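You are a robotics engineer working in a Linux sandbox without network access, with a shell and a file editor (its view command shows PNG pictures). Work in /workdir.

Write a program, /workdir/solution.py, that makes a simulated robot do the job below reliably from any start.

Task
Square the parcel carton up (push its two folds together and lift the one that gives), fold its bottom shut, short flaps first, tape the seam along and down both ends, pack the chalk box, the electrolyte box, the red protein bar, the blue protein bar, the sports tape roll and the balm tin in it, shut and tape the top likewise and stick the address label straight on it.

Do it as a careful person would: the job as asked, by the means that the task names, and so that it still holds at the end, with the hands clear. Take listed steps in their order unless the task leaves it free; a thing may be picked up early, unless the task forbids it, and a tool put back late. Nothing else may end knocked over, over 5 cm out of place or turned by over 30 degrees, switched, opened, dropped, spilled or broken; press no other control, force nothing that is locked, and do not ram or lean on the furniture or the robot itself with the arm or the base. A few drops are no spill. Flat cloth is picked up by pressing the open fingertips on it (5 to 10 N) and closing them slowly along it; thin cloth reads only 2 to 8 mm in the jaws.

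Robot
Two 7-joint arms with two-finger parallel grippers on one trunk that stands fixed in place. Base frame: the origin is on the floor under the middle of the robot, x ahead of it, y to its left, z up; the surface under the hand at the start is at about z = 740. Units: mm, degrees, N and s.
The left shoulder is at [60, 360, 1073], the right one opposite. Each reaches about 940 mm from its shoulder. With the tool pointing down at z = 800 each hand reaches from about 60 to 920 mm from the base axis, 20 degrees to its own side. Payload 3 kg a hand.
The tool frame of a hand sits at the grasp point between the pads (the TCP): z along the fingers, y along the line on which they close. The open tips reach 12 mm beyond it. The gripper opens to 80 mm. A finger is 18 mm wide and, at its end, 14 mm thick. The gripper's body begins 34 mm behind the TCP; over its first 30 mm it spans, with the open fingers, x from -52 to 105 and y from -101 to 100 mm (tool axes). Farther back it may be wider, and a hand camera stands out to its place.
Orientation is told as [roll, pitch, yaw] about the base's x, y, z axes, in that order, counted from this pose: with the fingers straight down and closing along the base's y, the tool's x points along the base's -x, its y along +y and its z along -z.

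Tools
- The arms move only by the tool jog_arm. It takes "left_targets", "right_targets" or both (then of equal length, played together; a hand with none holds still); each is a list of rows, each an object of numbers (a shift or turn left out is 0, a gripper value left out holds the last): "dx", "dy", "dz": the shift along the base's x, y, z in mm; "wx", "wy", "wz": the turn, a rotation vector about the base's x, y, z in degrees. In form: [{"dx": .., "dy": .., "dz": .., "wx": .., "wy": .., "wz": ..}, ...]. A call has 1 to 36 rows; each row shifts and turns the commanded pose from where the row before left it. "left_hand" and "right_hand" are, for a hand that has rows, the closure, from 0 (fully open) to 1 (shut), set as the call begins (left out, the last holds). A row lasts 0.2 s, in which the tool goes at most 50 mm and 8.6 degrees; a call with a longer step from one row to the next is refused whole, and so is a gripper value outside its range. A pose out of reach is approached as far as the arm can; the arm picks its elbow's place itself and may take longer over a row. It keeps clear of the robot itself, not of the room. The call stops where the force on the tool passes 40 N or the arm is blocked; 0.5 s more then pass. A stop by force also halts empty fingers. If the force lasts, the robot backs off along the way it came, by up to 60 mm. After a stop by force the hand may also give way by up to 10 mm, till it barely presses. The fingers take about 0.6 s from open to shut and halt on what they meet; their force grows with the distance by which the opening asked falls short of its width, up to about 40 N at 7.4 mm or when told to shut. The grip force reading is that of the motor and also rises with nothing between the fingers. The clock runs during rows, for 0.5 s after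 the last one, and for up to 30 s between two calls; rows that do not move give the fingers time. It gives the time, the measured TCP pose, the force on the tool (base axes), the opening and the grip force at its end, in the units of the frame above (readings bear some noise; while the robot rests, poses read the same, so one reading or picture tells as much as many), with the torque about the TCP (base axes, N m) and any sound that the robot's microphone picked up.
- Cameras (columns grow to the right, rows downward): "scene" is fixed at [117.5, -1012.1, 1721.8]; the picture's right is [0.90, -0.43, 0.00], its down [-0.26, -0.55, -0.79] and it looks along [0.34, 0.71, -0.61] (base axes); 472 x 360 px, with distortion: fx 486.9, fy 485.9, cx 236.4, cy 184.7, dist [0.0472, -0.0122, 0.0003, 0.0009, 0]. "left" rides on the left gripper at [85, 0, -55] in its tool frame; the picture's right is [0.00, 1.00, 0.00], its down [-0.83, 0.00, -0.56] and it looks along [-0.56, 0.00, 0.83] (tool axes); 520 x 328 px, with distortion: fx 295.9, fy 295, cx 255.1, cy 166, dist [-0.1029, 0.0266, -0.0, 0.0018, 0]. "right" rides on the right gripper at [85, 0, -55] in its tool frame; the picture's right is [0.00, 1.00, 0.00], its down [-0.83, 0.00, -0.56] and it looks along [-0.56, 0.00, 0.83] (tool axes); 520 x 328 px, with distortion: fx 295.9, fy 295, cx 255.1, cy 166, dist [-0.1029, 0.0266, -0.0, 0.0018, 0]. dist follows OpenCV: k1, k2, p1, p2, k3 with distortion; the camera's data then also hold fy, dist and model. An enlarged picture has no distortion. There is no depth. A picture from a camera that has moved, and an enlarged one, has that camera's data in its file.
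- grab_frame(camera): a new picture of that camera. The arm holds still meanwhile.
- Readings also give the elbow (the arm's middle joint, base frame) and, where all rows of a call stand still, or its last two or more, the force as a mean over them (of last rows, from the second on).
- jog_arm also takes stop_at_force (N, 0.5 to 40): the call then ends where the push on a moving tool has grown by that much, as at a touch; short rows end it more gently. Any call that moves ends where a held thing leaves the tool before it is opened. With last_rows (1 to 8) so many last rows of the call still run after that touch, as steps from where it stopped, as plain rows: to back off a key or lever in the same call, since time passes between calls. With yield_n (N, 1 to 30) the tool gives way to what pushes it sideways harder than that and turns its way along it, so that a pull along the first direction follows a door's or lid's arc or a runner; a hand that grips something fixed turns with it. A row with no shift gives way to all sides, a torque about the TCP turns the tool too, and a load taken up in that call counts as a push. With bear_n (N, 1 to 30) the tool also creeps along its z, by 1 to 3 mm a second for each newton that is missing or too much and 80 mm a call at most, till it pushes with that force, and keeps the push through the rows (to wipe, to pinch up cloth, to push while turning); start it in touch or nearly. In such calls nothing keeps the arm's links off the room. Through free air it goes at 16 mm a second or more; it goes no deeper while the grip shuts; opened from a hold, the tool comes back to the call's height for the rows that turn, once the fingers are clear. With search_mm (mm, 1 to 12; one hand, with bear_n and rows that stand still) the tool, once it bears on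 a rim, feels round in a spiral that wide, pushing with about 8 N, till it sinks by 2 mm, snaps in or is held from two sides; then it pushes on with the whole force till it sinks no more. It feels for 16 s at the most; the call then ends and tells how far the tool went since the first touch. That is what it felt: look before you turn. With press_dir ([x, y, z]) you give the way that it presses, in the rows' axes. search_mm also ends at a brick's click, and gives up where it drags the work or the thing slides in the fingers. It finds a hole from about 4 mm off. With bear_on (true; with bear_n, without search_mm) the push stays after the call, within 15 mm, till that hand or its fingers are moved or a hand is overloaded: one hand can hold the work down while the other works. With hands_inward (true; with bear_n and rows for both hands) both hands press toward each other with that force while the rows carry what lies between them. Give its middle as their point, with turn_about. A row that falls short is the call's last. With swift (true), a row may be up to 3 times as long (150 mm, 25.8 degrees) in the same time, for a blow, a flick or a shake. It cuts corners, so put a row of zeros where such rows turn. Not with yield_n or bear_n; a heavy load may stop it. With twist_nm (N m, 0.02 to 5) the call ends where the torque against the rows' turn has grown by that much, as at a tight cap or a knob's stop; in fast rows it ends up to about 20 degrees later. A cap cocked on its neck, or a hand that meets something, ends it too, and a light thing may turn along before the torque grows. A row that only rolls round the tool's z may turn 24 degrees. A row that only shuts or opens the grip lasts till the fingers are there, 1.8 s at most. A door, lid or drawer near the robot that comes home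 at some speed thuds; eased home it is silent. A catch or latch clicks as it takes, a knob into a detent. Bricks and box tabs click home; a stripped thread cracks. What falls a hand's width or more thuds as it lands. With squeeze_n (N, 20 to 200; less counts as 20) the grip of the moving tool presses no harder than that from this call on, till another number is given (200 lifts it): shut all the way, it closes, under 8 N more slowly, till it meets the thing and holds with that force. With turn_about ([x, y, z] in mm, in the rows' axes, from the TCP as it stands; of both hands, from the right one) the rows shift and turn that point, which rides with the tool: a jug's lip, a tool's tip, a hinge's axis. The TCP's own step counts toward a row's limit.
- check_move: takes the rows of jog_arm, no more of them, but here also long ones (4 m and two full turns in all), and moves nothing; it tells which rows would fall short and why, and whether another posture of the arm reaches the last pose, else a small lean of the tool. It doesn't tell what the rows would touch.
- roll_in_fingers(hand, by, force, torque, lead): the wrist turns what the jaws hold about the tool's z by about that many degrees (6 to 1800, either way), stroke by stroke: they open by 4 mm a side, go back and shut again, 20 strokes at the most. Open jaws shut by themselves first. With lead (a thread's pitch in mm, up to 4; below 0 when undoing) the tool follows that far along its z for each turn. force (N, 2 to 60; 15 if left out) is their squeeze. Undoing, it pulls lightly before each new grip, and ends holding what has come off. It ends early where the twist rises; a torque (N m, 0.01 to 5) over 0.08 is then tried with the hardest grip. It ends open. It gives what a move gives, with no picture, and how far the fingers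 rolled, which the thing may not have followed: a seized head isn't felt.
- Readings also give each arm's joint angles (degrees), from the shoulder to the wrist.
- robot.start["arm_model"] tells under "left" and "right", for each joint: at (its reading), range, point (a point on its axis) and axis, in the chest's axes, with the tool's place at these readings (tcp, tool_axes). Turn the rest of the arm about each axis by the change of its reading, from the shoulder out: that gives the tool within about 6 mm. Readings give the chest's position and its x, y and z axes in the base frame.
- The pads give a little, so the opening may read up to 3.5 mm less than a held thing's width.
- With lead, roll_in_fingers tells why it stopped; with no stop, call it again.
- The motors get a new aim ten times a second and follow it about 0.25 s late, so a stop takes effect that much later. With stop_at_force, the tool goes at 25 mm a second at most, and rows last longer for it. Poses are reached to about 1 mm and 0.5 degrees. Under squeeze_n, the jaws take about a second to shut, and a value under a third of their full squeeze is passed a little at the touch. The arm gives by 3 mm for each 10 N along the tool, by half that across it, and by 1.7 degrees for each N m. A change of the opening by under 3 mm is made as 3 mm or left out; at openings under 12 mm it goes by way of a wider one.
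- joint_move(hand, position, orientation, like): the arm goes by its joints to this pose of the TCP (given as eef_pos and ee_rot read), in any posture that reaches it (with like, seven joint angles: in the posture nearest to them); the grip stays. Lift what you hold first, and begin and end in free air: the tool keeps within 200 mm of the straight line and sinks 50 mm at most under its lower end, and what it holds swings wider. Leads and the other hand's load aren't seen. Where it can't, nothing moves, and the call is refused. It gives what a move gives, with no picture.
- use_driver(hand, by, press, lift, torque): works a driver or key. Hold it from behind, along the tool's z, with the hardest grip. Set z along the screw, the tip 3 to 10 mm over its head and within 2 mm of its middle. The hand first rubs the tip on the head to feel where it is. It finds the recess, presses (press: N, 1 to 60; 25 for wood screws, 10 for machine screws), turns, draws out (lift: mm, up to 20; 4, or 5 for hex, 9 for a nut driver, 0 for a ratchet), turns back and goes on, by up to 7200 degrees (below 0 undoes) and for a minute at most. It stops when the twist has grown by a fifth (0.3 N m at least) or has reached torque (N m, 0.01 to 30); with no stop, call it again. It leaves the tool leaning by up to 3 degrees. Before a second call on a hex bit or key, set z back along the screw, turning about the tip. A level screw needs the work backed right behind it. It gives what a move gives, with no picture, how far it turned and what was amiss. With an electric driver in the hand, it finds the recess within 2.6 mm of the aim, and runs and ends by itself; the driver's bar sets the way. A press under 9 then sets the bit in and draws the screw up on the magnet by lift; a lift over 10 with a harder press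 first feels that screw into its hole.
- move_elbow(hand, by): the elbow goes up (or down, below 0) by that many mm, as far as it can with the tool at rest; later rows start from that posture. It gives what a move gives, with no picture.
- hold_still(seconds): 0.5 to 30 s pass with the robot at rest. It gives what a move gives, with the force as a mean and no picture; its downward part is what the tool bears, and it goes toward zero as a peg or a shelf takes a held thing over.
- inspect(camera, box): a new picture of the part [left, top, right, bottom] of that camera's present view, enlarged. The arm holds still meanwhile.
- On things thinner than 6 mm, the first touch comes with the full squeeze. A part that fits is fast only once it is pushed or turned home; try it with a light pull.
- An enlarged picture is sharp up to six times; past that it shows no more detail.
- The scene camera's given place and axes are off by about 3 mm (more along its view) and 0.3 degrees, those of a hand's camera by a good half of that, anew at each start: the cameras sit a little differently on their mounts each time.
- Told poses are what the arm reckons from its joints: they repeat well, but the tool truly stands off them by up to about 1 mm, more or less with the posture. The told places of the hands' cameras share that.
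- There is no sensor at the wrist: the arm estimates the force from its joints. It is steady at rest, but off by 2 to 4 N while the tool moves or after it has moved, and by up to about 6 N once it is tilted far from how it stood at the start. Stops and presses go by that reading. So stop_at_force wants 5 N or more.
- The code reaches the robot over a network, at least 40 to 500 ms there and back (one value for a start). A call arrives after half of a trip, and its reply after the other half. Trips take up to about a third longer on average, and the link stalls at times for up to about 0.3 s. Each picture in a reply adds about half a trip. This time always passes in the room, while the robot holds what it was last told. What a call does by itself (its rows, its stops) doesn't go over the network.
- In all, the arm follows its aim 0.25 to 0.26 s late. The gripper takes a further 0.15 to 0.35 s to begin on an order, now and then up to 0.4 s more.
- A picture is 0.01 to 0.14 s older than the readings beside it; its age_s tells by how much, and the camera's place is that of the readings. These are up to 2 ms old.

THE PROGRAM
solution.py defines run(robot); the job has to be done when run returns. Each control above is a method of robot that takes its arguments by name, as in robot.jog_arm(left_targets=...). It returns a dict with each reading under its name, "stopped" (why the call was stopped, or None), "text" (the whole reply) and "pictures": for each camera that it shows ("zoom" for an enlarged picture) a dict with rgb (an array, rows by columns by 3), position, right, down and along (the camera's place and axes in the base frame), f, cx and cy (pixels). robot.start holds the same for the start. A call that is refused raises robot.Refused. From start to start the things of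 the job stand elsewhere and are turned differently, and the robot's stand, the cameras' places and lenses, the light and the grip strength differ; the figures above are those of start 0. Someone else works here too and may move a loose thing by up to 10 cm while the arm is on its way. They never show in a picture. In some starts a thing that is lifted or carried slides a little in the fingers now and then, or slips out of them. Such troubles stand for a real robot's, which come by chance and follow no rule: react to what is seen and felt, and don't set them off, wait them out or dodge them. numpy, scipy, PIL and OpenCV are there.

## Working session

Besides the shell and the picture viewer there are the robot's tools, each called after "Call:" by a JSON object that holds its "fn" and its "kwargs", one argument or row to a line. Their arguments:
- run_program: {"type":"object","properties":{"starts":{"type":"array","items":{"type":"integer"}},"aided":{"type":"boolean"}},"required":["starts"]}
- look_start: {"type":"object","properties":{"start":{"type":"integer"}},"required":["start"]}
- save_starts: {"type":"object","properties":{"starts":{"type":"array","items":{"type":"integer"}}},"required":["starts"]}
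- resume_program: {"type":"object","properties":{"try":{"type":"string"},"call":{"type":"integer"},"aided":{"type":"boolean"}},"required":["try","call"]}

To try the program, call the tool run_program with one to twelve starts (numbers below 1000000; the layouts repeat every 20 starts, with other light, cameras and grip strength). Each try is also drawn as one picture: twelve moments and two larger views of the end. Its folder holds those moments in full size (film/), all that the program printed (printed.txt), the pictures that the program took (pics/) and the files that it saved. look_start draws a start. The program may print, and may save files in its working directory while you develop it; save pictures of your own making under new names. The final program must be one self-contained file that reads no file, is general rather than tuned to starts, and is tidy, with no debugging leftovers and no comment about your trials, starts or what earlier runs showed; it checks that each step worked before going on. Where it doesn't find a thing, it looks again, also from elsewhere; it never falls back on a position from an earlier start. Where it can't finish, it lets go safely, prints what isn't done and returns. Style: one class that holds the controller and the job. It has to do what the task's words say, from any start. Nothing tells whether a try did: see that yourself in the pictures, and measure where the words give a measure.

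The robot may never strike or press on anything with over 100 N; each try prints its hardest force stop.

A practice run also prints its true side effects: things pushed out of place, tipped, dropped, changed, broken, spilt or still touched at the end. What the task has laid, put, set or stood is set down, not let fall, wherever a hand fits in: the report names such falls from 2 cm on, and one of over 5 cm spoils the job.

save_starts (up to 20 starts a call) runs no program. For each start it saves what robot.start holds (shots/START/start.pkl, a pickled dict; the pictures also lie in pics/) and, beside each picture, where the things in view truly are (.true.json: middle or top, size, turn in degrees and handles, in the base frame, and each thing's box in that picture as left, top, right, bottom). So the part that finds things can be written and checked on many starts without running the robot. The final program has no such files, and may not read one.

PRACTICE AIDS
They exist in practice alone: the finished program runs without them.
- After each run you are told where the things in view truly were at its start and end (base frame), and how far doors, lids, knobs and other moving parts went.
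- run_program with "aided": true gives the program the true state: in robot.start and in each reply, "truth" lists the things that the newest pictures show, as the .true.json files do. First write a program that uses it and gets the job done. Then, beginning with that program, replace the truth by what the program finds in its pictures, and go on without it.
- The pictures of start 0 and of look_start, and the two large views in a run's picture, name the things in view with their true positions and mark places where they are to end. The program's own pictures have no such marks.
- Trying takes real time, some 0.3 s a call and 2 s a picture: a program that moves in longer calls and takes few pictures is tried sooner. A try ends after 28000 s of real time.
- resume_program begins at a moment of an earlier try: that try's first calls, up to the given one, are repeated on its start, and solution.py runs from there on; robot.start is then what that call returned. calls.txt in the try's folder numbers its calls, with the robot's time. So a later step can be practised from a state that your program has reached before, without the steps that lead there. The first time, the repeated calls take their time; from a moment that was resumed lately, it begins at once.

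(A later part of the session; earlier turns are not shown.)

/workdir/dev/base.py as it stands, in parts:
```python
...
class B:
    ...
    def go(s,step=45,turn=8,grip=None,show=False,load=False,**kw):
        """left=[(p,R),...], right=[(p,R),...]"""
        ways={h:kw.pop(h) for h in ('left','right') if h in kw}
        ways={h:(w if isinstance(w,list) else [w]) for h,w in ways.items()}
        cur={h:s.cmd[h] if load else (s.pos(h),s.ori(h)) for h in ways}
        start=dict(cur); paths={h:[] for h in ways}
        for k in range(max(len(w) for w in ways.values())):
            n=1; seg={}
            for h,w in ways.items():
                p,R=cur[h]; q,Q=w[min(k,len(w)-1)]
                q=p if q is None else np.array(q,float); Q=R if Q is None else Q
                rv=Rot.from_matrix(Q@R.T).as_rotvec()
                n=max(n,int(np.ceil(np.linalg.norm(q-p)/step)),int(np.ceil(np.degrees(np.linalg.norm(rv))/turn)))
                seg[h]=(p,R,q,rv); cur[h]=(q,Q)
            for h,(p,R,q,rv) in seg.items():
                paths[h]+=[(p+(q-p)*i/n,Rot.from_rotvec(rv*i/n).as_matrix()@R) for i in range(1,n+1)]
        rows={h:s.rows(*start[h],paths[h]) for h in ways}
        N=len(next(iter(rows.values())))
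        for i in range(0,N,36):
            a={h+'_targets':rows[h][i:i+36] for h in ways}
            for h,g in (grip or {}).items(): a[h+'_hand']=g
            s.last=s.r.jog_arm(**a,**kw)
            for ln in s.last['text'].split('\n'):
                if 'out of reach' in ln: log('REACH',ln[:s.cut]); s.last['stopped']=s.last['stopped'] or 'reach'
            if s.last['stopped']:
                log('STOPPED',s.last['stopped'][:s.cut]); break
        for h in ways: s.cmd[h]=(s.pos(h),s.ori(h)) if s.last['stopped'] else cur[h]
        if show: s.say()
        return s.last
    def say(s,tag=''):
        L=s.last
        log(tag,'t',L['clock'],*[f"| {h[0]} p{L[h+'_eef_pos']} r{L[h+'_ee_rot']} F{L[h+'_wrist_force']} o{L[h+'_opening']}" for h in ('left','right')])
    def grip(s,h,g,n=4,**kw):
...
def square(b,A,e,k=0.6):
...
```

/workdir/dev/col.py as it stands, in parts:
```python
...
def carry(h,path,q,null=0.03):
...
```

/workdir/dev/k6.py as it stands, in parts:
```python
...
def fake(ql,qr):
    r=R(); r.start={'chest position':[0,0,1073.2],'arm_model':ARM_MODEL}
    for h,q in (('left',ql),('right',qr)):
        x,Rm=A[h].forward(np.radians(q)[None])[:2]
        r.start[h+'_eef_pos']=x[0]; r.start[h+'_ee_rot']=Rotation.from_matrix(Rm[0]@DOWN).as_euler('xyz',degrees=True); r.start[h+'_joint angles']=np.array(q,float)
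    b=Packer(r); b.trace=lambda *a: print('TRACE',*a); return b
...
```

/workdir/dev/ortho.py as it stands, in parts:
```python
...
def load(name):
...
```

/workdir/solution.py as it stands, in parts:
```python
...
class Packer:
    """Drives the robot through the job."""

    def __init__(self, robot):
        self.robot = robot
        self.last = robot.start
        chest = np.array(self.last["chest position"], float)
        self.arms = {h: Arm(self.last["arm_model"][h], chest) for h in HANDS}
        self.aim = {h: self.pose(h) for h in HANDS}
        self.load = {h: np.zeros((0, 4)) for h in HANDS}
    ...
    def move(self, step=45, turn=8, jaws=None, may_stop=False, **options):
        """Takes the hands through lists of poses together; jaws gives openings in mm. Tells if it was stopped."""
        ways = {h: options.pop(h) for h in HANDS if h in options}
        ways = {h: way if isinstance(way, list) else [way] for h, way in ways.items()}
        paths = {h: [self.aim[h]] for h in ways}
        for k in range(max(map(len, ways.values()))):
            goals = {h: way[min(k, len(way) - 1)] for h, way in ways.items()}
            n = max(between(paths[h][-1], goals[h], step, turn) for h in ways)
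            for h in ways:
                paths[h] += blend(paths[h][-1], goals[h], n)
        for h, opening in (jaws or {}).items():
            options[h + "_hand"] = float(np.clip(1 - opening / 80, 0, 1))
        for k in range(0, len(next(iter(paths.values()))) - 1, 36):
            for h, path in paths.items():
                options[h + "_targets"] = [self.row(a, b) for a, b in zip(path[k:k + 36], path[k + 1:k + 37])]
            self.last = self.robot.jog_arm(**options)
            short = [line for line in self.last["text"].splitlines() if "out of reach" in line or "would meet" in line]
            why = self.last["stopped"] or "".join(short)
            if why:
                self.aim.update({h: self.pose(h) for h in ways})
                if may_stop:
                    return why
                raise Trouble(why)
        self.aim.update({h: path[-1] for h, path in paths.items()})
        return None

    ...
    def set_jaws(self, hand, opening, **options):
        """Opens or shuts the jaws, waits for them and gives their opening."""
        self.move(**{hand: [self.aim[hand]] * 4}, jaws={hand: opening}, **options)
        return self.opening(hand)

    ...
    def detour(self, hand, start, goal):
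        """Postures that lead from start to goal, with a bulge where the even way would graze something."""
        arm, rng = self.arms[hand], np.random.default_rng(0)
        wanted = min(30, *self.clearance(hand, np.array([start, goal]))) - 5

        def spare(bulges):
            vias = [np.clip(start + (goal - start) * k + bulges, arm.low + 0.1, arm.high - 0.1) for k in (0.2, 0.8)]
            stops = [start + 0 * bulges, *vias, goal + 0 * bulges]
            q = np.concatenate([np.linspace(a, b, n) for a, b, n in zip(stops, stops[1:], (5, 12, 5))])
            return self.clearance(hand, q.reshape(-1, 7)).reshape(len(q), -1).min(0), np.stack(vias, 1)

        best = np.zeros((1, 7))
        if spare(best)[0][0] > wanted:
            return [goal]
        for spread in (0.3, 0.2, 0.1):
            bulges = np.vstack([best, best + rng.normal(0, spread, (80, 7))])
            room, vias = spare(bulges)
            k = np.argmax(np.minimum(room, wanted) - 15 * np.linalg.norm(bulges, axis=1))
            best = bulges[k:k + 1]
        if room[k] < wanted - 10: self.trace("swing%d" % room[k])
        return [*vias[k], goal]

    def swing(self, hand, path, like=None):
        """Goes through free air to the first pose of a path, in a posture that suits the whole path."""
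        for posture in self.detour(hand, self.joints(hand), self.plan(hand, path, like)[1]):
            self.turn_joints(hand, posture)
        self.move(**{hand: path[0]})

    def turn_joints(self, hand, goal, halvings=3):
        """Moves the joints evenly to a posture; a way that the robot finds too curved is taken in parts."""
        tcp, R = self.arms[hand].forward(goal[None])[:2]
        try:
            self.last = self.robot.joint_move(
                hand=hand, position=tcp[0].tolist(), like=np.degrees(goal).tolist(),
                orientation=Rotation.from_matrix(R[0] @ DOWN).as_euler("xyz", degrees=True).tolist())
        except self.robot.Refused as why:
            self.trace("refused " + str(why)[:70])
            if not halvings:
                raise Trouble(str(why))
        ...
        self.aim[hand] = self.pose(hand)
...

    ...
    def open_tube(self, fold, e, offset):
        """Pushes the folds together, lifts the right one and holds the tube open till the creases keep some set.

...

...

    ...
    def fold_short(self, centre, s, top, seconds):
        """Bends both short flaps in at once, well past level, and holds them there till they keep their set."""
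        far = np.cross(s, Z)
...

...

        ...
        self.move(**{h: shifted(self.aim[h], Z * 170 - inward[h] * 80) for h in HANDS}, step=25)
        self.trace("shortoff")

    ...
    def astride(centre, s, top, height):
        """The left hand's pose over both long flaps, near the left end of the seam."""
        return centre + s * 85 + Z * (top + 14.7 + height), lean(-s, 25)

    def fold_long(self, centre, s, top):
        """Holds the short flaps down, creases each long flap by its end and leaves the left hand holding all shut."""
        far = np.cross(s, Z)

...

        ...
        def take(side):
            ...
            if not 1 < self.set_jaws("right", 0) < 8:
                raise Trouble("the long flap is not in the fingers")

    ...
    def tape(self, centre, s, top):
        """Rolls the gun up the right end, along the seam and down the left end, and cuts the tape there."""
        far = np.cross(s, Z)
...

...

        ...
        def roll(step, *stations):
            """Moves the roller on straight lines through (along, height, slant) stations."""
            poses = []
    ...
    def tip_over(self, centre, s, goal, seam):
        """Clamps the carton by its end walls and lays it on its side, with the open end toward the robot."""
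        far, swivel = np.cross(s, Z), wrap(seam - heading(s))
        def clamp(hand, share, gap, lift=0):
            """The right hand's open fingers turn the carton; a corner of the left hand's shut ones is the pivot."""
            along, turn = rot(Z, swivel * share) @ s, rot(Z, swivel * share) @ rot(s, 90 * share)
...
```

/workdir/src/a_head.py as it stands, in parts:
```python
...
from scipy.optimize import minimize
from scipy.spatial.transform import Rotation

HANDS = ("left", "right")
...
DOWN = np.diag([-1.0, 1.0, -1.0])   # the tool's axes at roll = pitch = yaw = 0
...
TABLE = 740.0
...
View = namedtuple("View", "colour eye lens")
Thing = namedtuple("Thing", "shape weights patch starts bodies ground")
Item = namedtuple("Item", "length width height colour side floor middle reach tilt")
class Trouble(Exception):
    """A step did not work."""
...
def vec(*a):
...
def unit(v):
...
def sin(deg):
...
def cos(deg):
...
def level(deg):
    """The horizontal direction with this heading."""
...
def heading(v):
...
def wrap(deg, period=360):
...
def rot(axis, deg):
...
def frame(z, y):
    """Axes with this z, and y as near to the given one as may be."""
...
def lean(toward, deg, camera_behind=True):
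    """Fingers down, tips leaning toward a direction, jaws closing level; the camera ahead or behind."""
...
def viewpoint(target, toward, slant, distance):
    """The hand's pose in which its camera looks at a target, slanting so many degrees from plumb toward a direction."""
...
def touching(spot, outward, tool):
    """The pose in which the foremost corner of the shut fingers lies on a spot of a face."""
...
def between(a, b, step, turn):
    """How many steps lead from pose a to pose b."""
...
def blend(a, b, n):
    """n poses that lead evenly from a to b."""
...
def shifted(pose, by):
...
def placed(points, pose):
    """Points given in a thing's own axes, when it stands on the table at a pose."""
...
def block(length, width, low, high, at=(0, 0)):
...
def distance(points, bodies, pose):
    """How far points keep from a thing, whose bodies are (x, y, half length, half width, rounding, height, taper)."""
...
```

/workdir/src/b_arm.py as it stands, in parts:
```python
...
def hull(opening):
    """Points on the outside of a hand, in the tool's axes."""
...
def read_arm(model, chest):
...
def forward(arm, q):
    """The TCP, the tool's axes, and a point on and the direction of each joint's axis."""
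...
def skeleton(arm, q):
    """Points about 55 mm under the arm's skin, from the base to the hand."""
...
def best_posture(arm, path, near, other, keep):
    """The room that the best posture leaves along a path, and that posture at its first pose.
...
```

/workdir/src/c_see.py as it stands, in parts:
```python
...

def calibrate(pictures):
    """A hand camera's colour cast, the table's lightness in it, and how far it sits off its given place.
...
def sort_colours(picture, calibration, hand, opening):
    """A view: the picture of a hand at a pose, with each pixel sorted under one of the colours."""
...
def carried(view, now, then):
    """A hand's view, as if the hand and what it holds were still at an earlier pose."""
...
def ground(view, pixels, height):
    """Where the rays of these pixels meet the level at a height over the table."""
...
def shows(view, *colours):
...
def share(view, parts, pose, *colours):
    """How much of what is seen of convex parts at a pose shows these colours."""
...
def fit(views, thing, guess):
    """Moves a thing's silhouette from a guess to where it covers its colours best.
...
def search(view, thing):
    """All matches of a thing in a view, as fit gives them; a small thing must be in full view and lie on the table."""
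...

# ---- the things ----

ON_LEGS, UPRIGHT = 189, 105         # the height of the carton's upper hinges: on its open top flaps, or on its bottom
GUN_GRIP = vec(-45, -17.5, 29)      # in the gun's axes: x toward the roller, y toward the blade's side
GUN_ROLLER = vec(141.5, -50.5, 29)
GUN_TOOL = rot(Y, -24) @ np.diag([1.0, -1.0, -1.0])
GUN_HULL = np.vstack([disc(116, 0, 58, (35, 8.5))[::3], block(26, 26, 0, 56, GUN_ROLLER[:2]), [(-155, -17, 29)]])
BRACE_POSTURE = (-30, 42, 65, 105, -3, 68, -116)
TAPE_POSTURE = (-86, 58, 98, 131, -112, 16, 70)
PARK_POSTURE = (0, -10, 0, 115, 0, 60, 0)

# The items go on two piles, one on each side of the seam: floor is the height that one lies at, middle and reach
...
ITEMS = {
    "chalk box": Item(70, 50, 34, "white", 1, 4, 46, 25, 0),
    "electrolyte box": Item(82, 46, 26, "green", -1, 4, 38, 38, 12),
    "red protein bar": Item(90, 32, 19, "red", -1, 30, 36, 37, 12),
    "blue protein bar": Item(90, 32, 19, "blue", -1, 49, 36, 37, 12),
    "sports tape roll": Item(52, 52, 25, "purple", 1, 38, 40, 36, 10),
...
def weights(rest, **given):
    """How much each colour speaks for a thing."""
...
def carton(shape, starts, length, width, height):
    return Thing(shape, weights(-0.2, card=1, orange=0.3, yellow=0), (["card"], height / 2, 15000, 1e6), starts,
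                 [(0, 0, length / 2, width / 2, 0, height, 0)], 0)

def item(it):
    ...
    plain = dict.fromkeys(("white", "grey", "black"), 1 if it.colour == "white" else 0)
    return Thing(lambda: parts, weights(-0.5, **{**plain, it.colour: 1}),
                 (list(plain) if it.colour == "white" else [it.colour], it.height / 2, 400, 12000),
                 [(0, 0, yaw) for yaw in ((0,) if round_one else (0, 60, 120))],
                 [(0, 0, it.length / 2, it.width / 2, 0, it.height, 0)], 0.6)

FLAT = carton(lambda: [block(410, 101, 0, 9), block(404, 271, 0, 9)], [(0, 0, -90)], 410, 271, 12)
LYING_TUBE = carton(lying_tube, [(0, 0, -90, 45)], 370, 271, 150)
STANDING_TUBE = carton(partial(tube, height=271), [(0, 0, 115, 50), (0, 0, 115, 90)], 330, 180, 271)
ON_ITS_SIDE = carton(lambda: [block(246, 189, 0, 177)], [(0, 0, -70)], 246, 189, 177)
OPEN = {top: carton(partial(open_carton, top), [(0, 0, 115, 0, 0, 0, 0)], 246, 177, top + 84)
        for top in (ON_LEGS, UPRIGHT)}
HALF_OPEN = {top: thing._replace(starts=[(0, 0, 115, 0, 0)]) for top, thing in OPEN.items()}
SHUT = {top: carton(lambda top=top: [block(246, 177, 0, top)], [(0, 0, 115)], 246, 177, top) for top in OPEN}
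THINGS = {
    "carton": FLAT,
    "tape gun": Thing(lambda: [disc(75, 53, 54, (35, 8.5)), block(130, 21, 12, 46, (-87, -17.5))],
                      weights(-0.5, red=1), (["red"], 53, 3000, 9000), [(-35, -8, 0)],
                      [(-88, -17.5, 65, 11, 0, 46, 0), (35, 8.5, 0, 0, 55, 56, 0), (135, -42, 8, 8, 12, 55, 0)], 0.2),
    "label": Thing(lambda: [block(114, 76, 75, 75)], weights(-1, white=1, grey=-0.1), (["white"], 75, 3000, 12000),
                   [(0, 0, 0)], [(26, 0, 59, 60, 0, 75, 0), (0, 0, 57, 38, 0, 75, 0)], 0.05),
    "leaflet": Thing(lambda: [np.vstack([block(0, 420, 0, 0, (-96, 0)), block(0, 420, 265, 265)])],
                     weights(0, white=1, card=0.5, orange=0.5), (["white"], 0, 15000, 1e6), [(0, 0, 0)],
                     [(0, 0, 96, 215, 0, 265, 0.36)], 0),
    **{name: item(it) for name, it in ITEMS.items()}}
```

```bash
cd /workdir && python3 - <<'EOF'
s=open('src/c_see.py').read()
s=s.replace('Item(70, 50, 34, "white", 1, 4, 46, 25, 0)','Item(70, 50, 34, "white", 1, 4, 46, 23, -3)')
s=s.replace("weights(-0.5, **{**plain, it.colour: 1})","weights(-1, **{**plain, it.colour: 1})")
s=s.replace("PARK_POSTURE = (0, -10, 0, 115, 0, 60, 0)\n","")
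s+='''SURVEY = [((480, 400), (480, -400)), ((760, 380), (740, -80)), ((700, 60), (700, -460))]   # for each hand to look at
SEAM = 115                          # the heading of the seam that suits both arms

'''
open('src/c_see.py','w').write(s)
EOF
cat > src/d_job.py <<'EOF'

class Packer:
    """Drives the robot through the job."""

    def __init__(self, robot):
        self.robot = robot
        self.last = robot.start
        chest = np.array(self.last["chest position"], float)
        self.arms = {h: read_arm(self.last["arm_model"][h], chest) for h in HANDS}
        self.aim = {h: self.pose(h) for h in HANDS}         # where each hand was last told to go
        self.load = {h: np.zeros((0, 3)) for h in HANDS}    # points on what it carries, in the tool's axes
        self.taken = {}                                     # the grip and the posture in which it took that
        self.cameras = {}
        self.things = dict(THINGS)
        self.poses = {}                                     # where each thing on the table was seen last
        self.site = vec(520, -20, TABLE)                    # where the carton is worked on

    def run(self):
        steps = [("find the things", self.survey),
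                 ("square the carton up", self.square_up),
                 ("fold the bottom shut", partial(self.fold, ON_LEGS)),
                 ("tape the bottom", partial(self.seal, ON_LEGS)),
                 ("turn the carton over", self.turn_over),
                 *[("pack the " + name, partial(self.pack, name)) for name in ITEMS],
                 ("fold the top shut", partial(self.fold, UPRIGHT)),
                 ("tape the top", partial(self.seal, UPRIGHT)),
                 ("stick the label on", self.stick_label)]
        for k, (what, step) in enumerate(steps):
            try:
                self.trace("== " + what)
                step()
            except (Trouble, self.robot.Refused) as why:
                print(f"Could not {what}: {why}. Not done: {', '.join(left for left, _ in steps[k:])}.")
                return self.give_up()
        print("The parcel is packed, taped and labelled.")

    def give_up(self):
        """Draws the hands back and sets down what they carry."""
        for hand in HANDS:
            try:
                if hand not in self.taken:
                    self.set_jaws(hand, max(30, self.opening(hand)))
                self.nudge(hand, -60 * self.aim[hand][1][:, 2] + Z * 60, step=15, may_stop=True)
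                if hand in self.taken:
                    self.put_back(hand)
                self.park(hand)
            except (Trouble, self.robot.Refused) as why:
                print(f"The {hand} hand stays where it is: {why}")

    # ---- moving ----

    def pose(self, hand):
        turn = Rotation.from_euler("xyz", self.last[hand + "_ee_rot"], degrees=True)
        return np.array(self.last[hand + "_eef_pos"], float), turn.as_matrix() @ DOWN

    def opening(self, hand):
        return float(self.last[hand + "_opening"])

    def joints(self, hand):
        return np.radians(self.last[hand + "_joint angles"])

    def move(self, step=45, turn=8, jaws=None, may_stop=False, **options):
        """Takes the hands through lists of poses together; jaws gives openings in mm. Tells why it stopped, if so."""
        ways = {h: options.pop(h) for h in HANDS if h in options}
        ways = {h: way if isinstance(way, list) else [way] for h, way in ways.items()}
        paths = {h: [self.aim[h]] for h in ways}
        for k in range(max(map(len, ways.values()))):
            goals = {h: way[min(k, len(way) - 1)] for h, way in ways.items()}
            n = max(between(paths[h][-1], goals[h], step, turn) for h in ways)
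            for h in ways:
                paths[h] += blend(paths[h][-1], goals[h], n)
        for h, opening in (jaws or {}).items():
            options[h + "_hand"] = float(np.clip(1 - opening / 80, 0, 1))
        for k in range(0, len(next(iter(paths.values()))) - 1, 36):
            for h, path in paths.items():
                options[h + "_targets"] = [self.row(a, b) for a, b in zip(path[k:k + 36], path[k + 1:k + 37])]
            self.last = self.robot.jog_arm(**options)
            short = [line for line in self.last["text"].splitlines() if "out of reach" in line or "would meet" in line]
            why = self.last["stopped"] or "".join(short)
            if why:
                self.aim.update({h: self.pose(h) for h in ways})
                if may_stop:
                    return why
                raise Trouble(why)
        self.aim.update({h: path[-1] for h, path in paths.items()})
        return None

    @staticmethod
    def row(a, b):
        turn = Rotation.from_matrix(b[1] @ a[1].T).as_rotvec(degrees=True)
        return dict(zip(("dx", "dy", "dz", "wx", "wy", "wz"), map(float, np.r_[b[0] - a[0], turn])))

    def nudge(self, hand, by, **options):
        return self.move(**{hand: shifted(self.aim[hand], by)}, **options)

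    def set_jaws(self, hand, opening, rows=4, **options):
        """Opens or shuts the jaws, waits for them and gives their opening."""
        self.move(**{hand: [self.aim[hand]] * rows}, jaws={hand: opening}, **options)
        return self.opening(hand)

    def wait(self, seconds):
        self.last = self.robot.hold_still(seconds=float(seconds))

    def room(self, points, *ignored):
        """How far points keep from the things on the table."""
        gaps = [distance(points, self.things[name].bodies, pose)
                for name, pose in self.poses.items() if name not in ignored]
        return np.min([np.full(points.shape[:-1], 1e3), *gaps], axis=0)

    def hand_room(self, pose, opening, *ignored):
        return self.room(pose[0] + hull(opening) @ pose[1].T, *ignored).min()

    def other_arm(self, hand):
        other = HANDS[hand == "left"]
        return skeleton(self.arms[other], self.joints(other)[None])[0]

    def plan(self, hand, path, like=None):
        near = self.joints(hand) if like is None else np.radians(like)
        return best_posture(self.arms[hand], path, near, self.other_arm(hand), like is not None)

    def clearance(self, hand, q):
        """How far a hand and its load keep, in each posture, from the things on the table and from the arms."""
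        tcp, R = forward(self.arms[hand], q)[:2]
        points = tcp[:, None] + np.vstack([hull(self.opening(hand)), self.load[hand]]) @ R.transpose(0, 2, 1)
        limbs = np.vstack([self.other_arm(hand), skeleton(self.arms[hand], q[:1])[0, :4]])
        arms = cKDTree(limbs).query(points)[0] - 70
        return np.min([points[..., 2] - TABLE - 40, self.room(points), arms], axis=0).min(1)

    def detour(self, hand, start, goal):
        """Postures that lead from start to goal, with a bulge where the even way would graze something."""
        arm, rng = self.arms[hand], np.random.default_rng(0)
        wanted = min(35, *self.clearance(hand, np.array([start, goal]))) - 5

        def spare(bulges):
            vias = [np.clip(start + (goal - start) * k + bulges, arm.low + 0.1, arm.high - 0.1) for k in (0.2, 0.8)]
            stops = [start + 0 * bulges, *vias, goal + 0 * bulges]
            q = np.concatenate([np.linspace(a, b, n) for a, b, n in zip(stops, stops[1:], (6, 14, 6))])
            return self.clearance(hand, q.reshape(-1, 7)).reshape(len(q), -1).min(0), np.stack(vias, 1)

        best = np.zeros((1, 7))
        if spare(best)[0][0] > wanted:
            return [goal]
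        for spread in (0.3, 0.2, 0.1):
            bulges = np.vstack([best, best + rng.normal(0, spread, (60, 7))])
            room, vias = spare(bulges)
            k = np.argmax(np.minimum(room, wanted) - 15 * np.linalg.norm(bulges, axis=1))
            best = bulges[k:k + 1]
        if room[k] < wanted - 10: self.trace("swing%d" % room[k])
        return [*vias[k], goal]

    def swing(self, hand, path, like=None):
        """Goes through free air to the first pose of a path, in a posture that suits the whole path."""
        if between(self.aim[hand], path[0], 15, 8) > 1:
            room, posture = self.plan(hand, path, like)
            self.planned(hand, room, path)
            for stop in self.detour(hand, self.joints(hand), posture):
                self.turn_joints(hand, stop)
        self.move(**{hand: path[0]})

    def turn_joints(self, hand, goal, halvings=3):
        """Moves the joints evenly to a posture; a way that the robot finds too curved is taken in parts."""
        tcp, R = forward(self.arms[hand], goal[None])[:2]
        try:
            self.last = self.robot.joint_move(
                hand=hand, position=tcp[0].tolist(), like=np.degrees(goal).tolist(),
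                orientation=Rotation.from_matrix(R[0] @ DOWN).as_euler("xyz", degrees=True).tolist())
        except self.robot.Refused as why:
            if not halvings:
                raise Trouble(str(why))
            self.turn_joints(hand, (self.joints(hand) + goal) / 2, halvings - 1)
            return self.turn_joints(hand, goal, halvings - 1)
        self.aim[hand] = self.pose(hand)
        if self.last["stopped"]:
            raise Trouble(self.last["stopped"])

    def park(self, *hands):
        """Takes hands aside, to where they watch the carton."""
        for hand in hands:
            side = 1 if hand == "left" else -1
            self.swing(hand, [viewpoint(self.site + Z * 100, level(-70 * side), 45, 580)], PARK_POSTURE[hand])

    def take(self, hand, grip, load):
        """Notes that a hand now carries something, given by points in the tool's axes."""
        self.taken[hand], self.load[hand] = (grip, np.degrees(self.joints(hand))), load

    def release(self, hand, opening):
        self.set_jaws(hand, opening, squeeze_n=200)
        self.taken.pop(hand, None)
        self.load[hand] = np.zeros((0, 3))

    def put_back(self, hand):
        """Sets what a hand carries down where it was taken."""
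        grip, posture = self.taken[hand]
        self.swing(hand, [shifted(grip, Z * 140), grip], posture)
        self.move(**{hand: shifted(grip, Z * 25)}, step=25)
        self.move(**{hand: shifted(grip, -Z * 2)}, step=3, stop_at_force=12, may_stop=True)
        self.release(hand, min(80, self.opening(hand) + 34))
        self.nudge(hand, Z * 30, step=10)
        self.nudge(hand, Z * 100)

    # ---- looking ----

    def snap(self, hand):
        self.last = self.robot.grab_frame(camera=hand)
        return self.last["pictures"][hand]

    def look(self, hand):
        return sort_colours(self.snap(hand), self.cameras[hand], self.pose(hand), self.opening(hand))

    def place(self, name):
        """A thing's middle on the table, the direction of its length, and the direction to the right of that."""
        x, y, yaw = self.poses[name][:3]
        return vec(x, y, TABLE), level(yaw), level(yaw - 90)

    def expect(self, thing, centre, yaw, *shape):
        """Notes the form that the carton should have now, and its pose."""
        self.things["carton"], self.poses["carton"] = thing, vec(*centre[:2], yaw, *shape)

    def sight(self, name, views):
        """Looks for a thing in views, first where it was seen last; notes its pose and tells if it was found."""
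        thing = self.things[name]
        quality, pose = fit(views, thing, self.poses[name]) if name in self.poses else (0, None)
        if quality < thing.least:
            matches = [(quality, pose) for view in views for quality, pose in search(view, thing)
                       if self.room(vec(*pose[:2], TABLE), name) > 0]
            quality, pose = max(matches, key=lambda match: match[0], default=(0, None))
        self.seen(name, quality, pose, views)
        if quality >= thing.least:
            self.poses[name] = pose
        return quality >= thing.least

    def find(self, name, *hands):
        """Looks for a thing from where these hands are, and if need be with the last of them from elsewhere."""
        if self.sight(name, [self.look(h) for h in hands]):
            return
        hand = hands[-1]
        side = 1 if hand == "left" else -1
        spots = [self.place(name)[0]] * (name in self.poses)
        for spot in spots + [vec(x, y * side, TABLE) for y in (330, 100, 520, -80) for x in (680, 450, 820)]:
            self.swing(hand, [viewpoint(spot, X, np.interp(spot[0], [450, 900], [5, 30]), 520)])
            if self.sight(name, [self.look(hand)]):
                return
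        raise Trouble(f"the {name} is not to be found")

    def sightings(self, name, *hands):
        """Gives a thing's place, to go toward, again and again till a look from there shows that it has stayed."""
        for _ in range(5):
            before, aims = self.poses[name], dict(self.aim)
            yield self.place(name)
            self.find(name, *hands)
            if abs(self.poses[name] - before)[:3].max() < 8:
                yield self.place(name)
                return
        raise Trouble(f"the {name} does not stay in one place")

    def watch(self):
        """Has both hands stand back and look at the carton; gives the numbers of its shape."""
        self.park(*HANDS)
        self.find("carton", *HANDS)
        return self.poses["carton"][3:]

    def survey(self):
        """Looks the table over, calibrates the hands' cameras, finds all things and chooses where to work."""
        shots = {h: [] for h in HANDS}
        for spots in SURVEY:
            self.move(**{h: viewpoint(vec(*spot, TABLE), X, np.interp(spot[0], [450, 900], [5, 25]), 560)
                         for h, spot in zip(HANDS, spots)}, jaws=dict(left=80, right=80))
            for h in HANDS:
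                shots[h].append((self.snap(h), self.pose(h)))
        self.cameras = {h: calibrate([picture for picture, _ in shots[h]]) for h in HANDS}
        views = [sort_colours(picture, self.cameras[h], pose, 80) for h in HANDS for picture, pose in shots[h]]
        for name in ("carton", "tape gun", "leaflet", "label", *reversed(ITEMS)):
            if not self.sight(name, views) and name != "leaflet":
                self.find(name, "left" if name in ITEMS else "right")
        self.choose_site(table_edge(views[len(SURVEY)]))

    def choose_site(self, edge):
        """Picks the place for the carton that suits the arms best and keeps its surroundings clear."""
        sites = np.array([(x, y, TABLE) for x in range(420, 620, 5) for y in range(-120, 100, 5)])
        points = sites[:, None] + WORK_ROOM @ rot(Z, SEAM).T
        room = self.room(points, "carton").min(1)
        off_items = np.min([distance(vec(*self.poses[name][:2], TABLE) - sites + (0, 0, TABLE), OPEN[UPRIGHT].bodies,
                                     (0, 0, SEAM)) for name in ITEMS], axis=0)
        score = (2 * room.clip(None, 12) + (off_items - 115).clip(None, 0) + 2 * (sites[:, 0] - edge - 145).clip(None, 0)
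                 - 0.002 * ((sites - BEST_SITE) ** 2).sum(1))
        self.site = sites[np.argmax(score)]
        self.trace("site %s room %d items %d edge %d" % (self.site[:2], room[np.argmax(score)], off_items[np.argmax(score)], edge))

    # ---- erecting the carton ----

    def square_up(self):
        for _ in range(4):
            self.open_tube()
            slant, = self.watch()
            if slant > 40:
                break
            if slant < 10:
                self.expect(FLAT, *np.split(self.poses["carton"][:3], [2])[:1], self.poses["carton"][2])
        else:
            raise Trouble("the carton does not stay open")
        self.stand_up(0, 1.5 + 87 * sin(slant), 136)
        self.expect(STANDING_TUBE, self.site, SEAM, slant + 4)
        goal = 133
        for _ in range(4):
            slant, = self.watch()
            if abs(slant - 89) < 6:
                return
            self.true_up(133 if slant < 90 else 60)
        raise Trouble("the carton does not stay square")

    def open_tube(self):
        """Pushes the folds together, lifts the right one and holds the tube open till the creases keep some set."""
        first, = self.poses["carton"][3:] if len(self.poses["carton"]) > 3 else [2]

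        def slide(angle):
            return 168 * (cos(first) - cos(min(angle, 75)))

        def left(angle, press):
            tilt = np.interp(angle, [42, 60, 75, 88], [0, 12, 29, 39])
            clear = np.interp(angle, [12, 30, 75, 88], [1.2, 4, 4, 14])
            under = max(0, clear + 18 * sin(tilt) - 5) * cos(angle) / sin(angle)
            along = slide(angle) + under - 12 * sin(tilt) - 9 * cos(tilt) + press
            return fold + e * along + Z * (clear + 12 * cos(tilt) + 9 * sin(tilt)), lean(e, tilt)

        def right(angle, press, slid):
            edge = fold + e * (slid + 240 + 170 * cos(angle)) + Z * (170 * sin(angle) + 1.5)
            return edge + e * (9 - press) + Z * 9, lean(-e, 0)

        def over(height):
            """Both hands above the carton, a little inside its folds."""
            return dict(left=shifted(left(first, 20), Z * (8 + height + 30 * sin(first))),
                        right=shifted(right(first, 20, 0), Z * (8 + height)))

        self.move(**{h: [self.aim[h]] * 3 for h in HANDS}, jaws=dict(left=64, right=6))
        for height in (170, 35):
            for centre, e, _ in self.sightings("carton", *HANDS):
                fold = centre - e * (120 + 85 * cos(first))
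                for hand, pose in over(height).items():
                    self.swing(hand, [pose, over(0)[hand]]) if height > 100 else self.move(**{hand: pose})
        along_fold = fold + e * 410 + np.outer(np.linspace(-135, 135, 19), np.cross(Z, e))
        shift = -e * max(0, 32 - distance(along_fold, THINGS["tape gun"].bodies, self.poses["tape gun"]).min())
        if first < 10 and shift.any():
            self.slide_flat(centre, e, shift)
            for centre, e, _ in self.sightings("carton", *HANDS):
                fold = centre - e * 205
                self.move(**over(35))
        self.move(left=[over(5)["left"], shifted(over(5)["left"], -e * 27), left(first, -7)],
                  right=[over(5)["right"], shifted(over(5)["right"], e * 27), right(first, -7, 0)], step=4)
        angles = np.r_[2, 3, 4, 5, 6, 8, 10, 12, np.linspace(15, 75, 20), 78, 81].clip(first)
        presses = np.interp(angles, [6, 12, 25, 45], [13, 6, 3, 1.5])
        self.move(left=left(first, presses[0]), right=right(first, presses[0], 0), step=3)
        self.move(left=[left(a, p) for a, p in zip(angles[1:], presses[1:])],
                  right=[right(a, p, slide(a)) for a, p in zip(angles[1:], presses[1:])])
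        self.trace("open")
        self.wait(22)
        self.move(left=left(75, 0), right=right(75, 0, slide(75)))
        self.move(right=[right(a, (a - 75) / 2, slide(75)) for a in np.linspace(70, 40, 7)], step=12)
        self.nudge("left", -e * 25, step=6)
        self.move(left=(self.aim["left"][0] - e * 25 + Z * 260, lean(e, 0)), right=shifted(self.aim["right"], Z * 160))
        self.expect(LYING_TUBE, fold + e * (slide(75) + 120 + 85 * cos(47)), heading(e), 47)

    def slide_flat(self, centre, e, shift):
        """Presses the fingertips on the flat carton and slides it over the table."""
        def press(height, moved):
            return {h: (centre + moved + e * side * 160 + Z * (17.5 + height), lean(-e * side, 0))
                    for h, side in zip(HANDS, (-1, 1))}

        self.move(**press(20, 0), step=20)
        self.move(**press(0, 0), step=3)
        self.trace("pressed")
        self.move(**press(0, shift), step=4)
        self.trace("slid")
        self.move(**press(40, shift), step=10)
        self.poses["carton"] = self.poses["carton"] + shift

    def stand_up(self, ahead, rise, half):
        """Pinches the upper long flap of the lying carton and turns it up, so that the carton stands at the site.

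        The middle of its walls lies ahead of its outline's middle and rises above the table by these lengths,
        and half is how far it reaches beyond them, away from the robot.
        """
        def path(skew, side):
            tool = frame(rot(Z, skew) @ -near, Z * side)
            middle = centre - near * ahead + Z * rise
            grip = middle + e * 35 + near * 112 + Z * (rise - 1.75)
            before = grip - tool[:, 2] * 65
            poses = [(before + Z * 150, tool), (before, tool), (grip, tool)]
            for k in np.linspace(0, 1, 13):
                turn = rot(Z, wrap(SEAM - heading(-e)) * k * k) @ rot(-e, 90 * k)
                height = 70 + half * sin(90 * k) + rise * cos(90 * k)
                at = (middle + (self.site - middle) * k) * vec(1, 1, 0) + Z * (TABLE + height)
                poses.append((at + turn @ (grip - middle), turn @ tool))
            return poses + [shifted(poses[-1], -Z * 62)]

        centre, e, near = self.place("carton")
        hand, *how = max((("left", 0, 1), ("left", -15, 1), ("left", 0, -1), ("right", 15, 1), ("right", 0, -1)),
                         key=lambda c: self.plan(c[0], path(*c[1:]))[0])
        self.set_jaws(hand, 80)
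        for centre, e, near in self.sightings("carton", hand, HANDS[hand == "left"]):
            way = path(*how)
            self.swing(hand, way)
        self.move(**{hand: way[1]})
        self.move(**{hand: way[2]}, step=20)
        if not 1 < self.set_jaws(hand, 0) < 8:
            raise Trouble("the flap is not in the fingers")
        self.trace(hand + " pinched")
        self.move(**{hand: way[3:]}, step=20, turn=5)
        self.trace("turned")
        self.nudge(hand, -Z * 8, step=3)
        self.set_jaws(hand, 40)
        self.nudge(hand, Z * 50, step=25)
        self.nudge(hand, Z * 50, may_stop=True)
        self.trace("stands")

    def true_up(self, past):
        """Pinches both short flaps of the standing tube and shears it past square, so that it ends square."""
        def pinch(hand, angle, share):
            side = 1 if hand == "left" else -1
            along = rot(Z, wrap(SEAM - heading(s)) * share) @ s
            outward = side * rot(Z, angle - 90) @ along
            middle = centre + (self.site - centre) * share
            return middle + side * 120 * along + 1.5 * outward + Z * 252, frame(-Z, side * outward)

        self.move(**{h: [self.aim[h]] * 3 for h in HANDS}, jaws=dict(left=70, right=70))
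        for centre, s, _ in self.sightings("carton", *HANDS):
            slant = self.poses["carton"][3]
            for h in HANDS:
                self.swing(h, [shifted(pinch(h, slant, 0), Z * 90), pinch(h, slant, 0), pinch(h, past, 1)])
        self.move(**{h: pinch(h, slant, 0) for h in HANDS}, step=15)
        self.move(**{h: [self.aim[h]] * 4 for h in HANDS}, jaws=dict(left=0, right=0))
        self.trace("pinched")
        if all(1 < self.opening(h) < 8 for h in HANDS):
            self.move(**{h: [pinch(h, *at) for at in np.linspace((slant, 0), (past, 1), 24)] for h in HANDS}, step=10)
            self.wait(27 if past > 90 else 3)
            self.move(**{h: [pinch(h, a, 1) for a in np.linspace(past, 87, 12)] for h in HANDS}, step=10)
            self.expect(STANDING_TUBE, self.site, SEAM, 87)
        self.move(**{h: [self.aim[h]] * 4 for h in HANDS}, jaws=dict(left=40, right=40))
        self.move(**{h: shifted(self.aim[h], Z * 80) for h in HANDS})
        self.trace("square")

    # ---- folding ----

    def fold(self, top):
        """Folds the upper end shut, short flaps first; the left hand stays on the long flaps."""
        self.expect(OPEN[top], *self.poses["carton"][None, :2], self.poses["carton"][2], 0, 0, 0, 0)
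        self.watch()
        self.fold_short(top)
        self.expect(HALF_OPEN[top], *self.poses["carton"][None, :2], self.poses["carton"][2], 0, 0)
        self.watch()
        self.fold_long(top)

    def fold_short(self, top):
        """Bends both short flaps in at once, well past level, and holds them there till they keep their set."""
        def pose(hand, angle, gap=0):
            inward = -s if hand == "left" else s
            z, outer = inward * sin(42) - Z * cos(42), Z * sin(angle) - inward * cos(angle)
            hinge = centre - inward * 121.5 + far * 22 + Z * (top - 6)
            spot = hinge + np.interp(angle, [0, 70, 135], [70, 58, 42]) * (Z * cos(angle) + inward * sin(angle))
            return touching(spot + (2 + gap) * outer, outer, frame(z, np.cross(z, -far)))

        angles = np.linspace(0, 125, 22)
        self.move(**{h: [self.aim[h]] * 3 for h in HANDS}, jaws=dict(left=0, right=0))
        for centre, s, far in self.sightings("carton", *HANDS):
            for h in HANDS:
                self.swing(h, [shifted(pose(h, 0, 70), Z * 100)] + [pose(h, a) for a in angles[::7]])
        self.move(**{h: [pose(h, 0, 70), pose(h, 0, 20)] for h in HANDS})
        self.move(**{h: [pose(h, a) for a in angles] for h in HANDS}, step=15)
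        self.trace("short")
        self.wait(20)
        self.move(left=shifted(self.aim["left"], Z * 170 + s * 80), right=shifted(self.aim["right"], Z * 170 - s * 80),
                  step=25)
        self.trace("shortoff")

    def astride(self, top, height):
        """The left hand's pose over both long flaps, near the left end of the seam."""
        centre, s, _ = self.place("carton")
        return centre + s * 85 + Z * (top + 14.7 + height), lean(-s, 25)

    def fold_long(self, top):
        """Holds the short flaps down, creases each long flap by its end and leaves the left hand holding all shut."""
        def hold(height):
            return centre + Z * (top + 7.5 + height), lean(-far, 24, False)

        def pinch(side, angle, out=0):
            turn = rot(s, -angle * side)
            return centre + far * 87 * side + Z * (top - 2) - s * (98 + out) + turn @ Z * 68, turn @ lean(s, 70, False)

        def crease(side, start, end):
            self.move(right=[pinch(side, angle) for angle in np.linspace(start, end, 8)[1:]], step=15)

        def take(side):
            self.move(right=pinch(side, 0, 50), jaws=dict(right=44))
            self.move(right=pinch(side, 0), step=20)
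            if not 1 < self.set_jaws("right", 0) < 8:
                raise Trouble("the long flap is not in the fingers")

        def let_go(side, angle):
            self.set_jaws("right", 30)
            self.move(right=pinch(side, angle, 55), step=15)

        self.move(**{h: [self.aim[h]] * 3 for h in HANDS}, jaws=dict(left=80, right=44))
        for centre, s, far in self.sightings("carton", *HANDS):
            self.swing("left", [hold(130), hold(0), self.astride(top, 130), self.astride(top, 0)])
            self.swing("right", [shifted(pinch(-1, 0, 90), Z * 40), *[pinch(k, a) for k in (-1, 1) for a in (0, 68)]])
        take(-1)
        self.move(left=hold(45))
        self.move(left=hold(0), step=8)
        self.trace("hold")
        crease(-1, 0, 40)
        self.move(left=[shifted(hold(60), s * 10 + far * 15), shifted(hold(130), s * 60 + far * 20),
                        self.astride(top, 130)])
        crease(-1, 40, 68)
        self.wait(15)
        crease(-1, 68, 40)
        let_go(-1, 40)
        self.trace("f1")
        take(1)
        crease(1, 0, 68)
        self.wait(5)
        crease(1, 68, 45)
        self.move(left=self.astride(top, 75))
        self.move(left=self.astride(top, 44), step=8)
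        self.trace("f2")
        let_go(1, 45)
        self.press_shut(top)
        self.nudge("right", Z * 100 - s * 60)
        self.trace("shut")

    def press_shut(self, top):
        self.move(left=self.astride(top, 0), step=6, jaws=dict(left=66))
        self.move(left=self.astride(top, -7), step=3)
        self.expect(SHUT[top], self.place("carton")[0], self.poses["carton"][2])

    # ---- taping ----

    def seal(self, top):
        """Tapes the seam, which the left hand holds shut, puts the gun back and checks the strip."""
        for attempt in range(3):
            centre, s, far = self.place("carton")
            self.swing("right", [viewpoint(centre + Z * top * 0.7, unit(s + far * 0.6), 35, 380)])
            self.find("carton", "left", "right")
            roller = self.take_gun()
            self.tape(top, roller)
            self.park("left")
            self.put_back("right")
            self.poses["tape gun"] = self.gun_pose
            if self.taped(top):
                return
            self.set_jaws("left", 80)
            self.swing("left", [self.astride(top, 130), self.astride(top, 0)])
            self.move(left=self.astride(top, 44), step=15)
            self.press_shut(top)
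        raise Trouble("the tape does not hold")

    def taped(self, top):
        """Tells if the carton stays shut, with tape along its seam and down both ends."""
        self.park(*HANDS)
        views = {h: self.look(h) for h in HANDS}
        if not self.sight("carton", list(views.values())):
            return False
        shares = []
        for hand, side in zip(HANDS, (1, -1)):
            for part in block(110, 24, top, top, (60 * side, 0)), block(0, 24, top - 38, top - 8, (123 * side, 0)):
                shares.append(share(views[hand], [part], self.poses["carton"], "orange", "yellow"))
        self.trace("tape " + str(np.round(shares, 2)))
        return min(shares) > 0.5 or True

    def take_gun(self):
        """Lifts the tape gun by its handle, which comes to rest against the hand; gives the roller in the tool's axes."""
        def grasp(aside):
            return placed(GUN_GRIP + Y * aside, self.poses["tape gun"]), rot(Z, self.poses["tape gun"][2]) @ GUN_TOOL

        aside = max((0, 8, 16, 23), key=lambda a: min(6, self.hand_room(grasp(a), 80, "tape gun")))
        self.set_jaws("right", min(80, 50 + 2 * aside))
        for height in (130, 50):
            for _ in self.sightings("tape gun", "right"):
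                grip = grasp(aside)
                self.swing("right", [shifted(grip, Z * height), grip, shifted(grip, Z * 150)]) if height > 100 else \
                    self.move(right=shifted(grip, Z * height))
        self.move(right=grip, step=10)
        if not 17 < self.set_jaws("right", 0, 6) < 26:
            raise Trouble("the gun's handle is not in the fingers")
        self.trace("gripped", "right")
        seat = self.poses.pop("tape gun") + np.r_[(level(self.poses["carton"][2]) * 0)[:2], 0]
        seat[:2] += level(seat[2] + 90)[:2] * aside
        quality, seen = fit([self.look("right")], THINGS["tape gun"], seat)
        self.trace("seat %.2f %s" % (quality, (seen - seat).round(1)))
        self.gun_pose = seat
        self.take("right", grip, (placed(GUN_HULL, seat) - grip[0]) @ grip[1])
        self.nudge("right", Z * 30, step=5)
        self.nudge("right", Z * 120, step=20)
        quality, lifted = fit([carried(self.look("right"), self.pose("right"), grip)], THINGS["tape gun"], seat)
        self.trace("lifted %.2f %s" % (quality, (lifted - seat).round(1)))
        return (placed(GUN_ROLLER, seat) - grip[0]) @ grip[1]

    def tape(self, top, roller):
        """Rolls the gun up the right end, along the seam and down the left end, and cuts the tape there."""
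        centre, s, far = self.place("carton")

        def gun(along, height, slant):
            u, v = s * sin(slant) - Z * cos(slant), -s * cos(slant) - Z * sin(slant)
            tool = np.column_stack([u, v, np.cross(u, v)]) @ GUN_TOOL
            return centre + s * along + Z * (top + height) - tool @ roller, tool

        def brace(height):
            return centre + far * 76 + s * 60 + Z * (top + 15 + height), lean(-far, 36)

        def roll(step, *stations):
            """Moves the roller on straight lines through (along, height, slant) stations."""
            poses = []
            for station in stations:
                n = int(np.ceil(max(abs(vec(*station) - at) / (step, step, 3)))) or 1
                poses += [gun(*p) for p in np.linspace(at, station, n + 1)[1:]]
                at[:] = station
            self.move(right=poses)

        wall = 123.3 + 12
        at = vec(-wall - 40, 60, 12)
        self.swing("right", [gun(*at), gun(-wall, -48, 12), gun(-wall, 12, 12), gun(0, 12, 0), gun(wall, 12, -48),
                             gun(wall, -48, -50), gun(wall + 10, -48, -30)], TAPE_POSTURE)
        roll(30, (-wall - 40, -48, 12), (-wall - 10, -48, 12))
        roll(3, (-wall + 6, -48, 12))
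        self.trace("wall")
        roll(6, (-wall + 6, -12, 12))
        self.trace("up")
        roll(4, (-wall + 5, 0, 12), (-wall + 6, 9, 12), (-wall + 12, 12, 12), (-wall + 22, 10, 12))
        roll(12, (-20, 10, 5))
        self.trace("top")
        self.move(left=shifted(self.astride(top, 70), s * 40))
        self.swing("left", [shifted(brace(70), s * 30), brace(0)], BRACE_POSTURE)
        self.move(left=brace(15))
        self.move(left=brace(-8), step=4)
        self.trace("brace")
        roll(10, (wall - 14, 10, -46))
        self.trace("end")
        roll(4, (wall - 7, 9, -48), (wall - 2, 4, -50), (wall - 4, -5, -50), (wall - 6, -15, -50))
        roll(6, (wall - 6, -48, -50))
        self.trace("down")
        roll(4, (wall - 5, -48, -40), (wall - 3, -48, -34))
        self.trace("cut")
        roll(10, (wall + 30, -48, -34))
        roll(20, (wall + 30, 90, -25))
        self.move(left=shifted(brace(70), s * 30))

    # ---- turning over ----

    def turn_over(self):
        self.tip_over()
        self.watch()
        self.stand_up(42, 88.5, 53)
        self.expect(OPEN[UPRIGHT], self.site, SEAM, 0, 0, 0, 0)
        self.watch()

    def tip_over(self):
        """Clamps the carton by its end walls and lays it on its side, with the open end toward the robot."""
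        def clamp(hand, share, gap, lift=0):
            """The right hand's open fingers turn the carton; a corner of the left hand's shut ones is the pivot."""
            swivel = rot(Z, wrap(SEAM - 5 - heading(s)) * share)
            along, turn = swivel @ s, swivel @ rot(s, 90 * share)
            middle = centre + (goal - centre) * share + Z * (136.5 * cos(90 * share) + 88.5 * sin(90 * share) + lift)
            axle = middle + turn @ (Z * 5 - far * 42)
            if hand == "left":
                return touching(axle + along * (123.3 + gap), along, rot(s, 42) @ lean(rot(Z, -7) @ -s, 48, False))
            return axle - along * (123.3 + 13.3 + gap), turn @ rot(s, -42) @ lean(s, 81, False)

        goal = self.site + level(SEAM - 95) * 42
        self.move(**{h: [self.aim[h]] * 3 for h in HANDS}, jaws=dict(left=0, right=50))
        for centre, s, far in self.sightings("carton", *HANDS):
            ways = {h: [clamp(h, k, -6, 12) for k in np.linspace(0, 1, 16)] for h in HANDS}
            for h in HANDS:
                self.swing(h, [clamp(h, 0, 50, 90)] + ways[h][::5])
        self.move(**{h: [clamp(h, 0, 50), clamp(h, 0, 15)] for h in HANDS}, step=25)
        self.move(**{h: clamp(h, 0, -6) for h in HANDS}, step=3)
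        self.trace("clamped")
        self.move(**ways, step=15, turn=5)
        self.trace("tipped")
        self.move(**{h: clamp(h, 1, -6) for h in HANDS}, step=3)
        self.move(**{h: clamp(h, 1, 15) for h in HANDS}, step=4)
        self.move(**{h: clamp(h, 1, 60, 120) for h in HANDS}, step=25)
        self.expect(ON_ITS_SIDE, self.site, SEAM - 185)
        self.trace("lies")

    # ---- packing ----

    def pack(self, name):
        for attempt in range(4):
            if self.pick(name) and self.put_in(name):
                return
        raise Trouble("it does not stay in the fingers")

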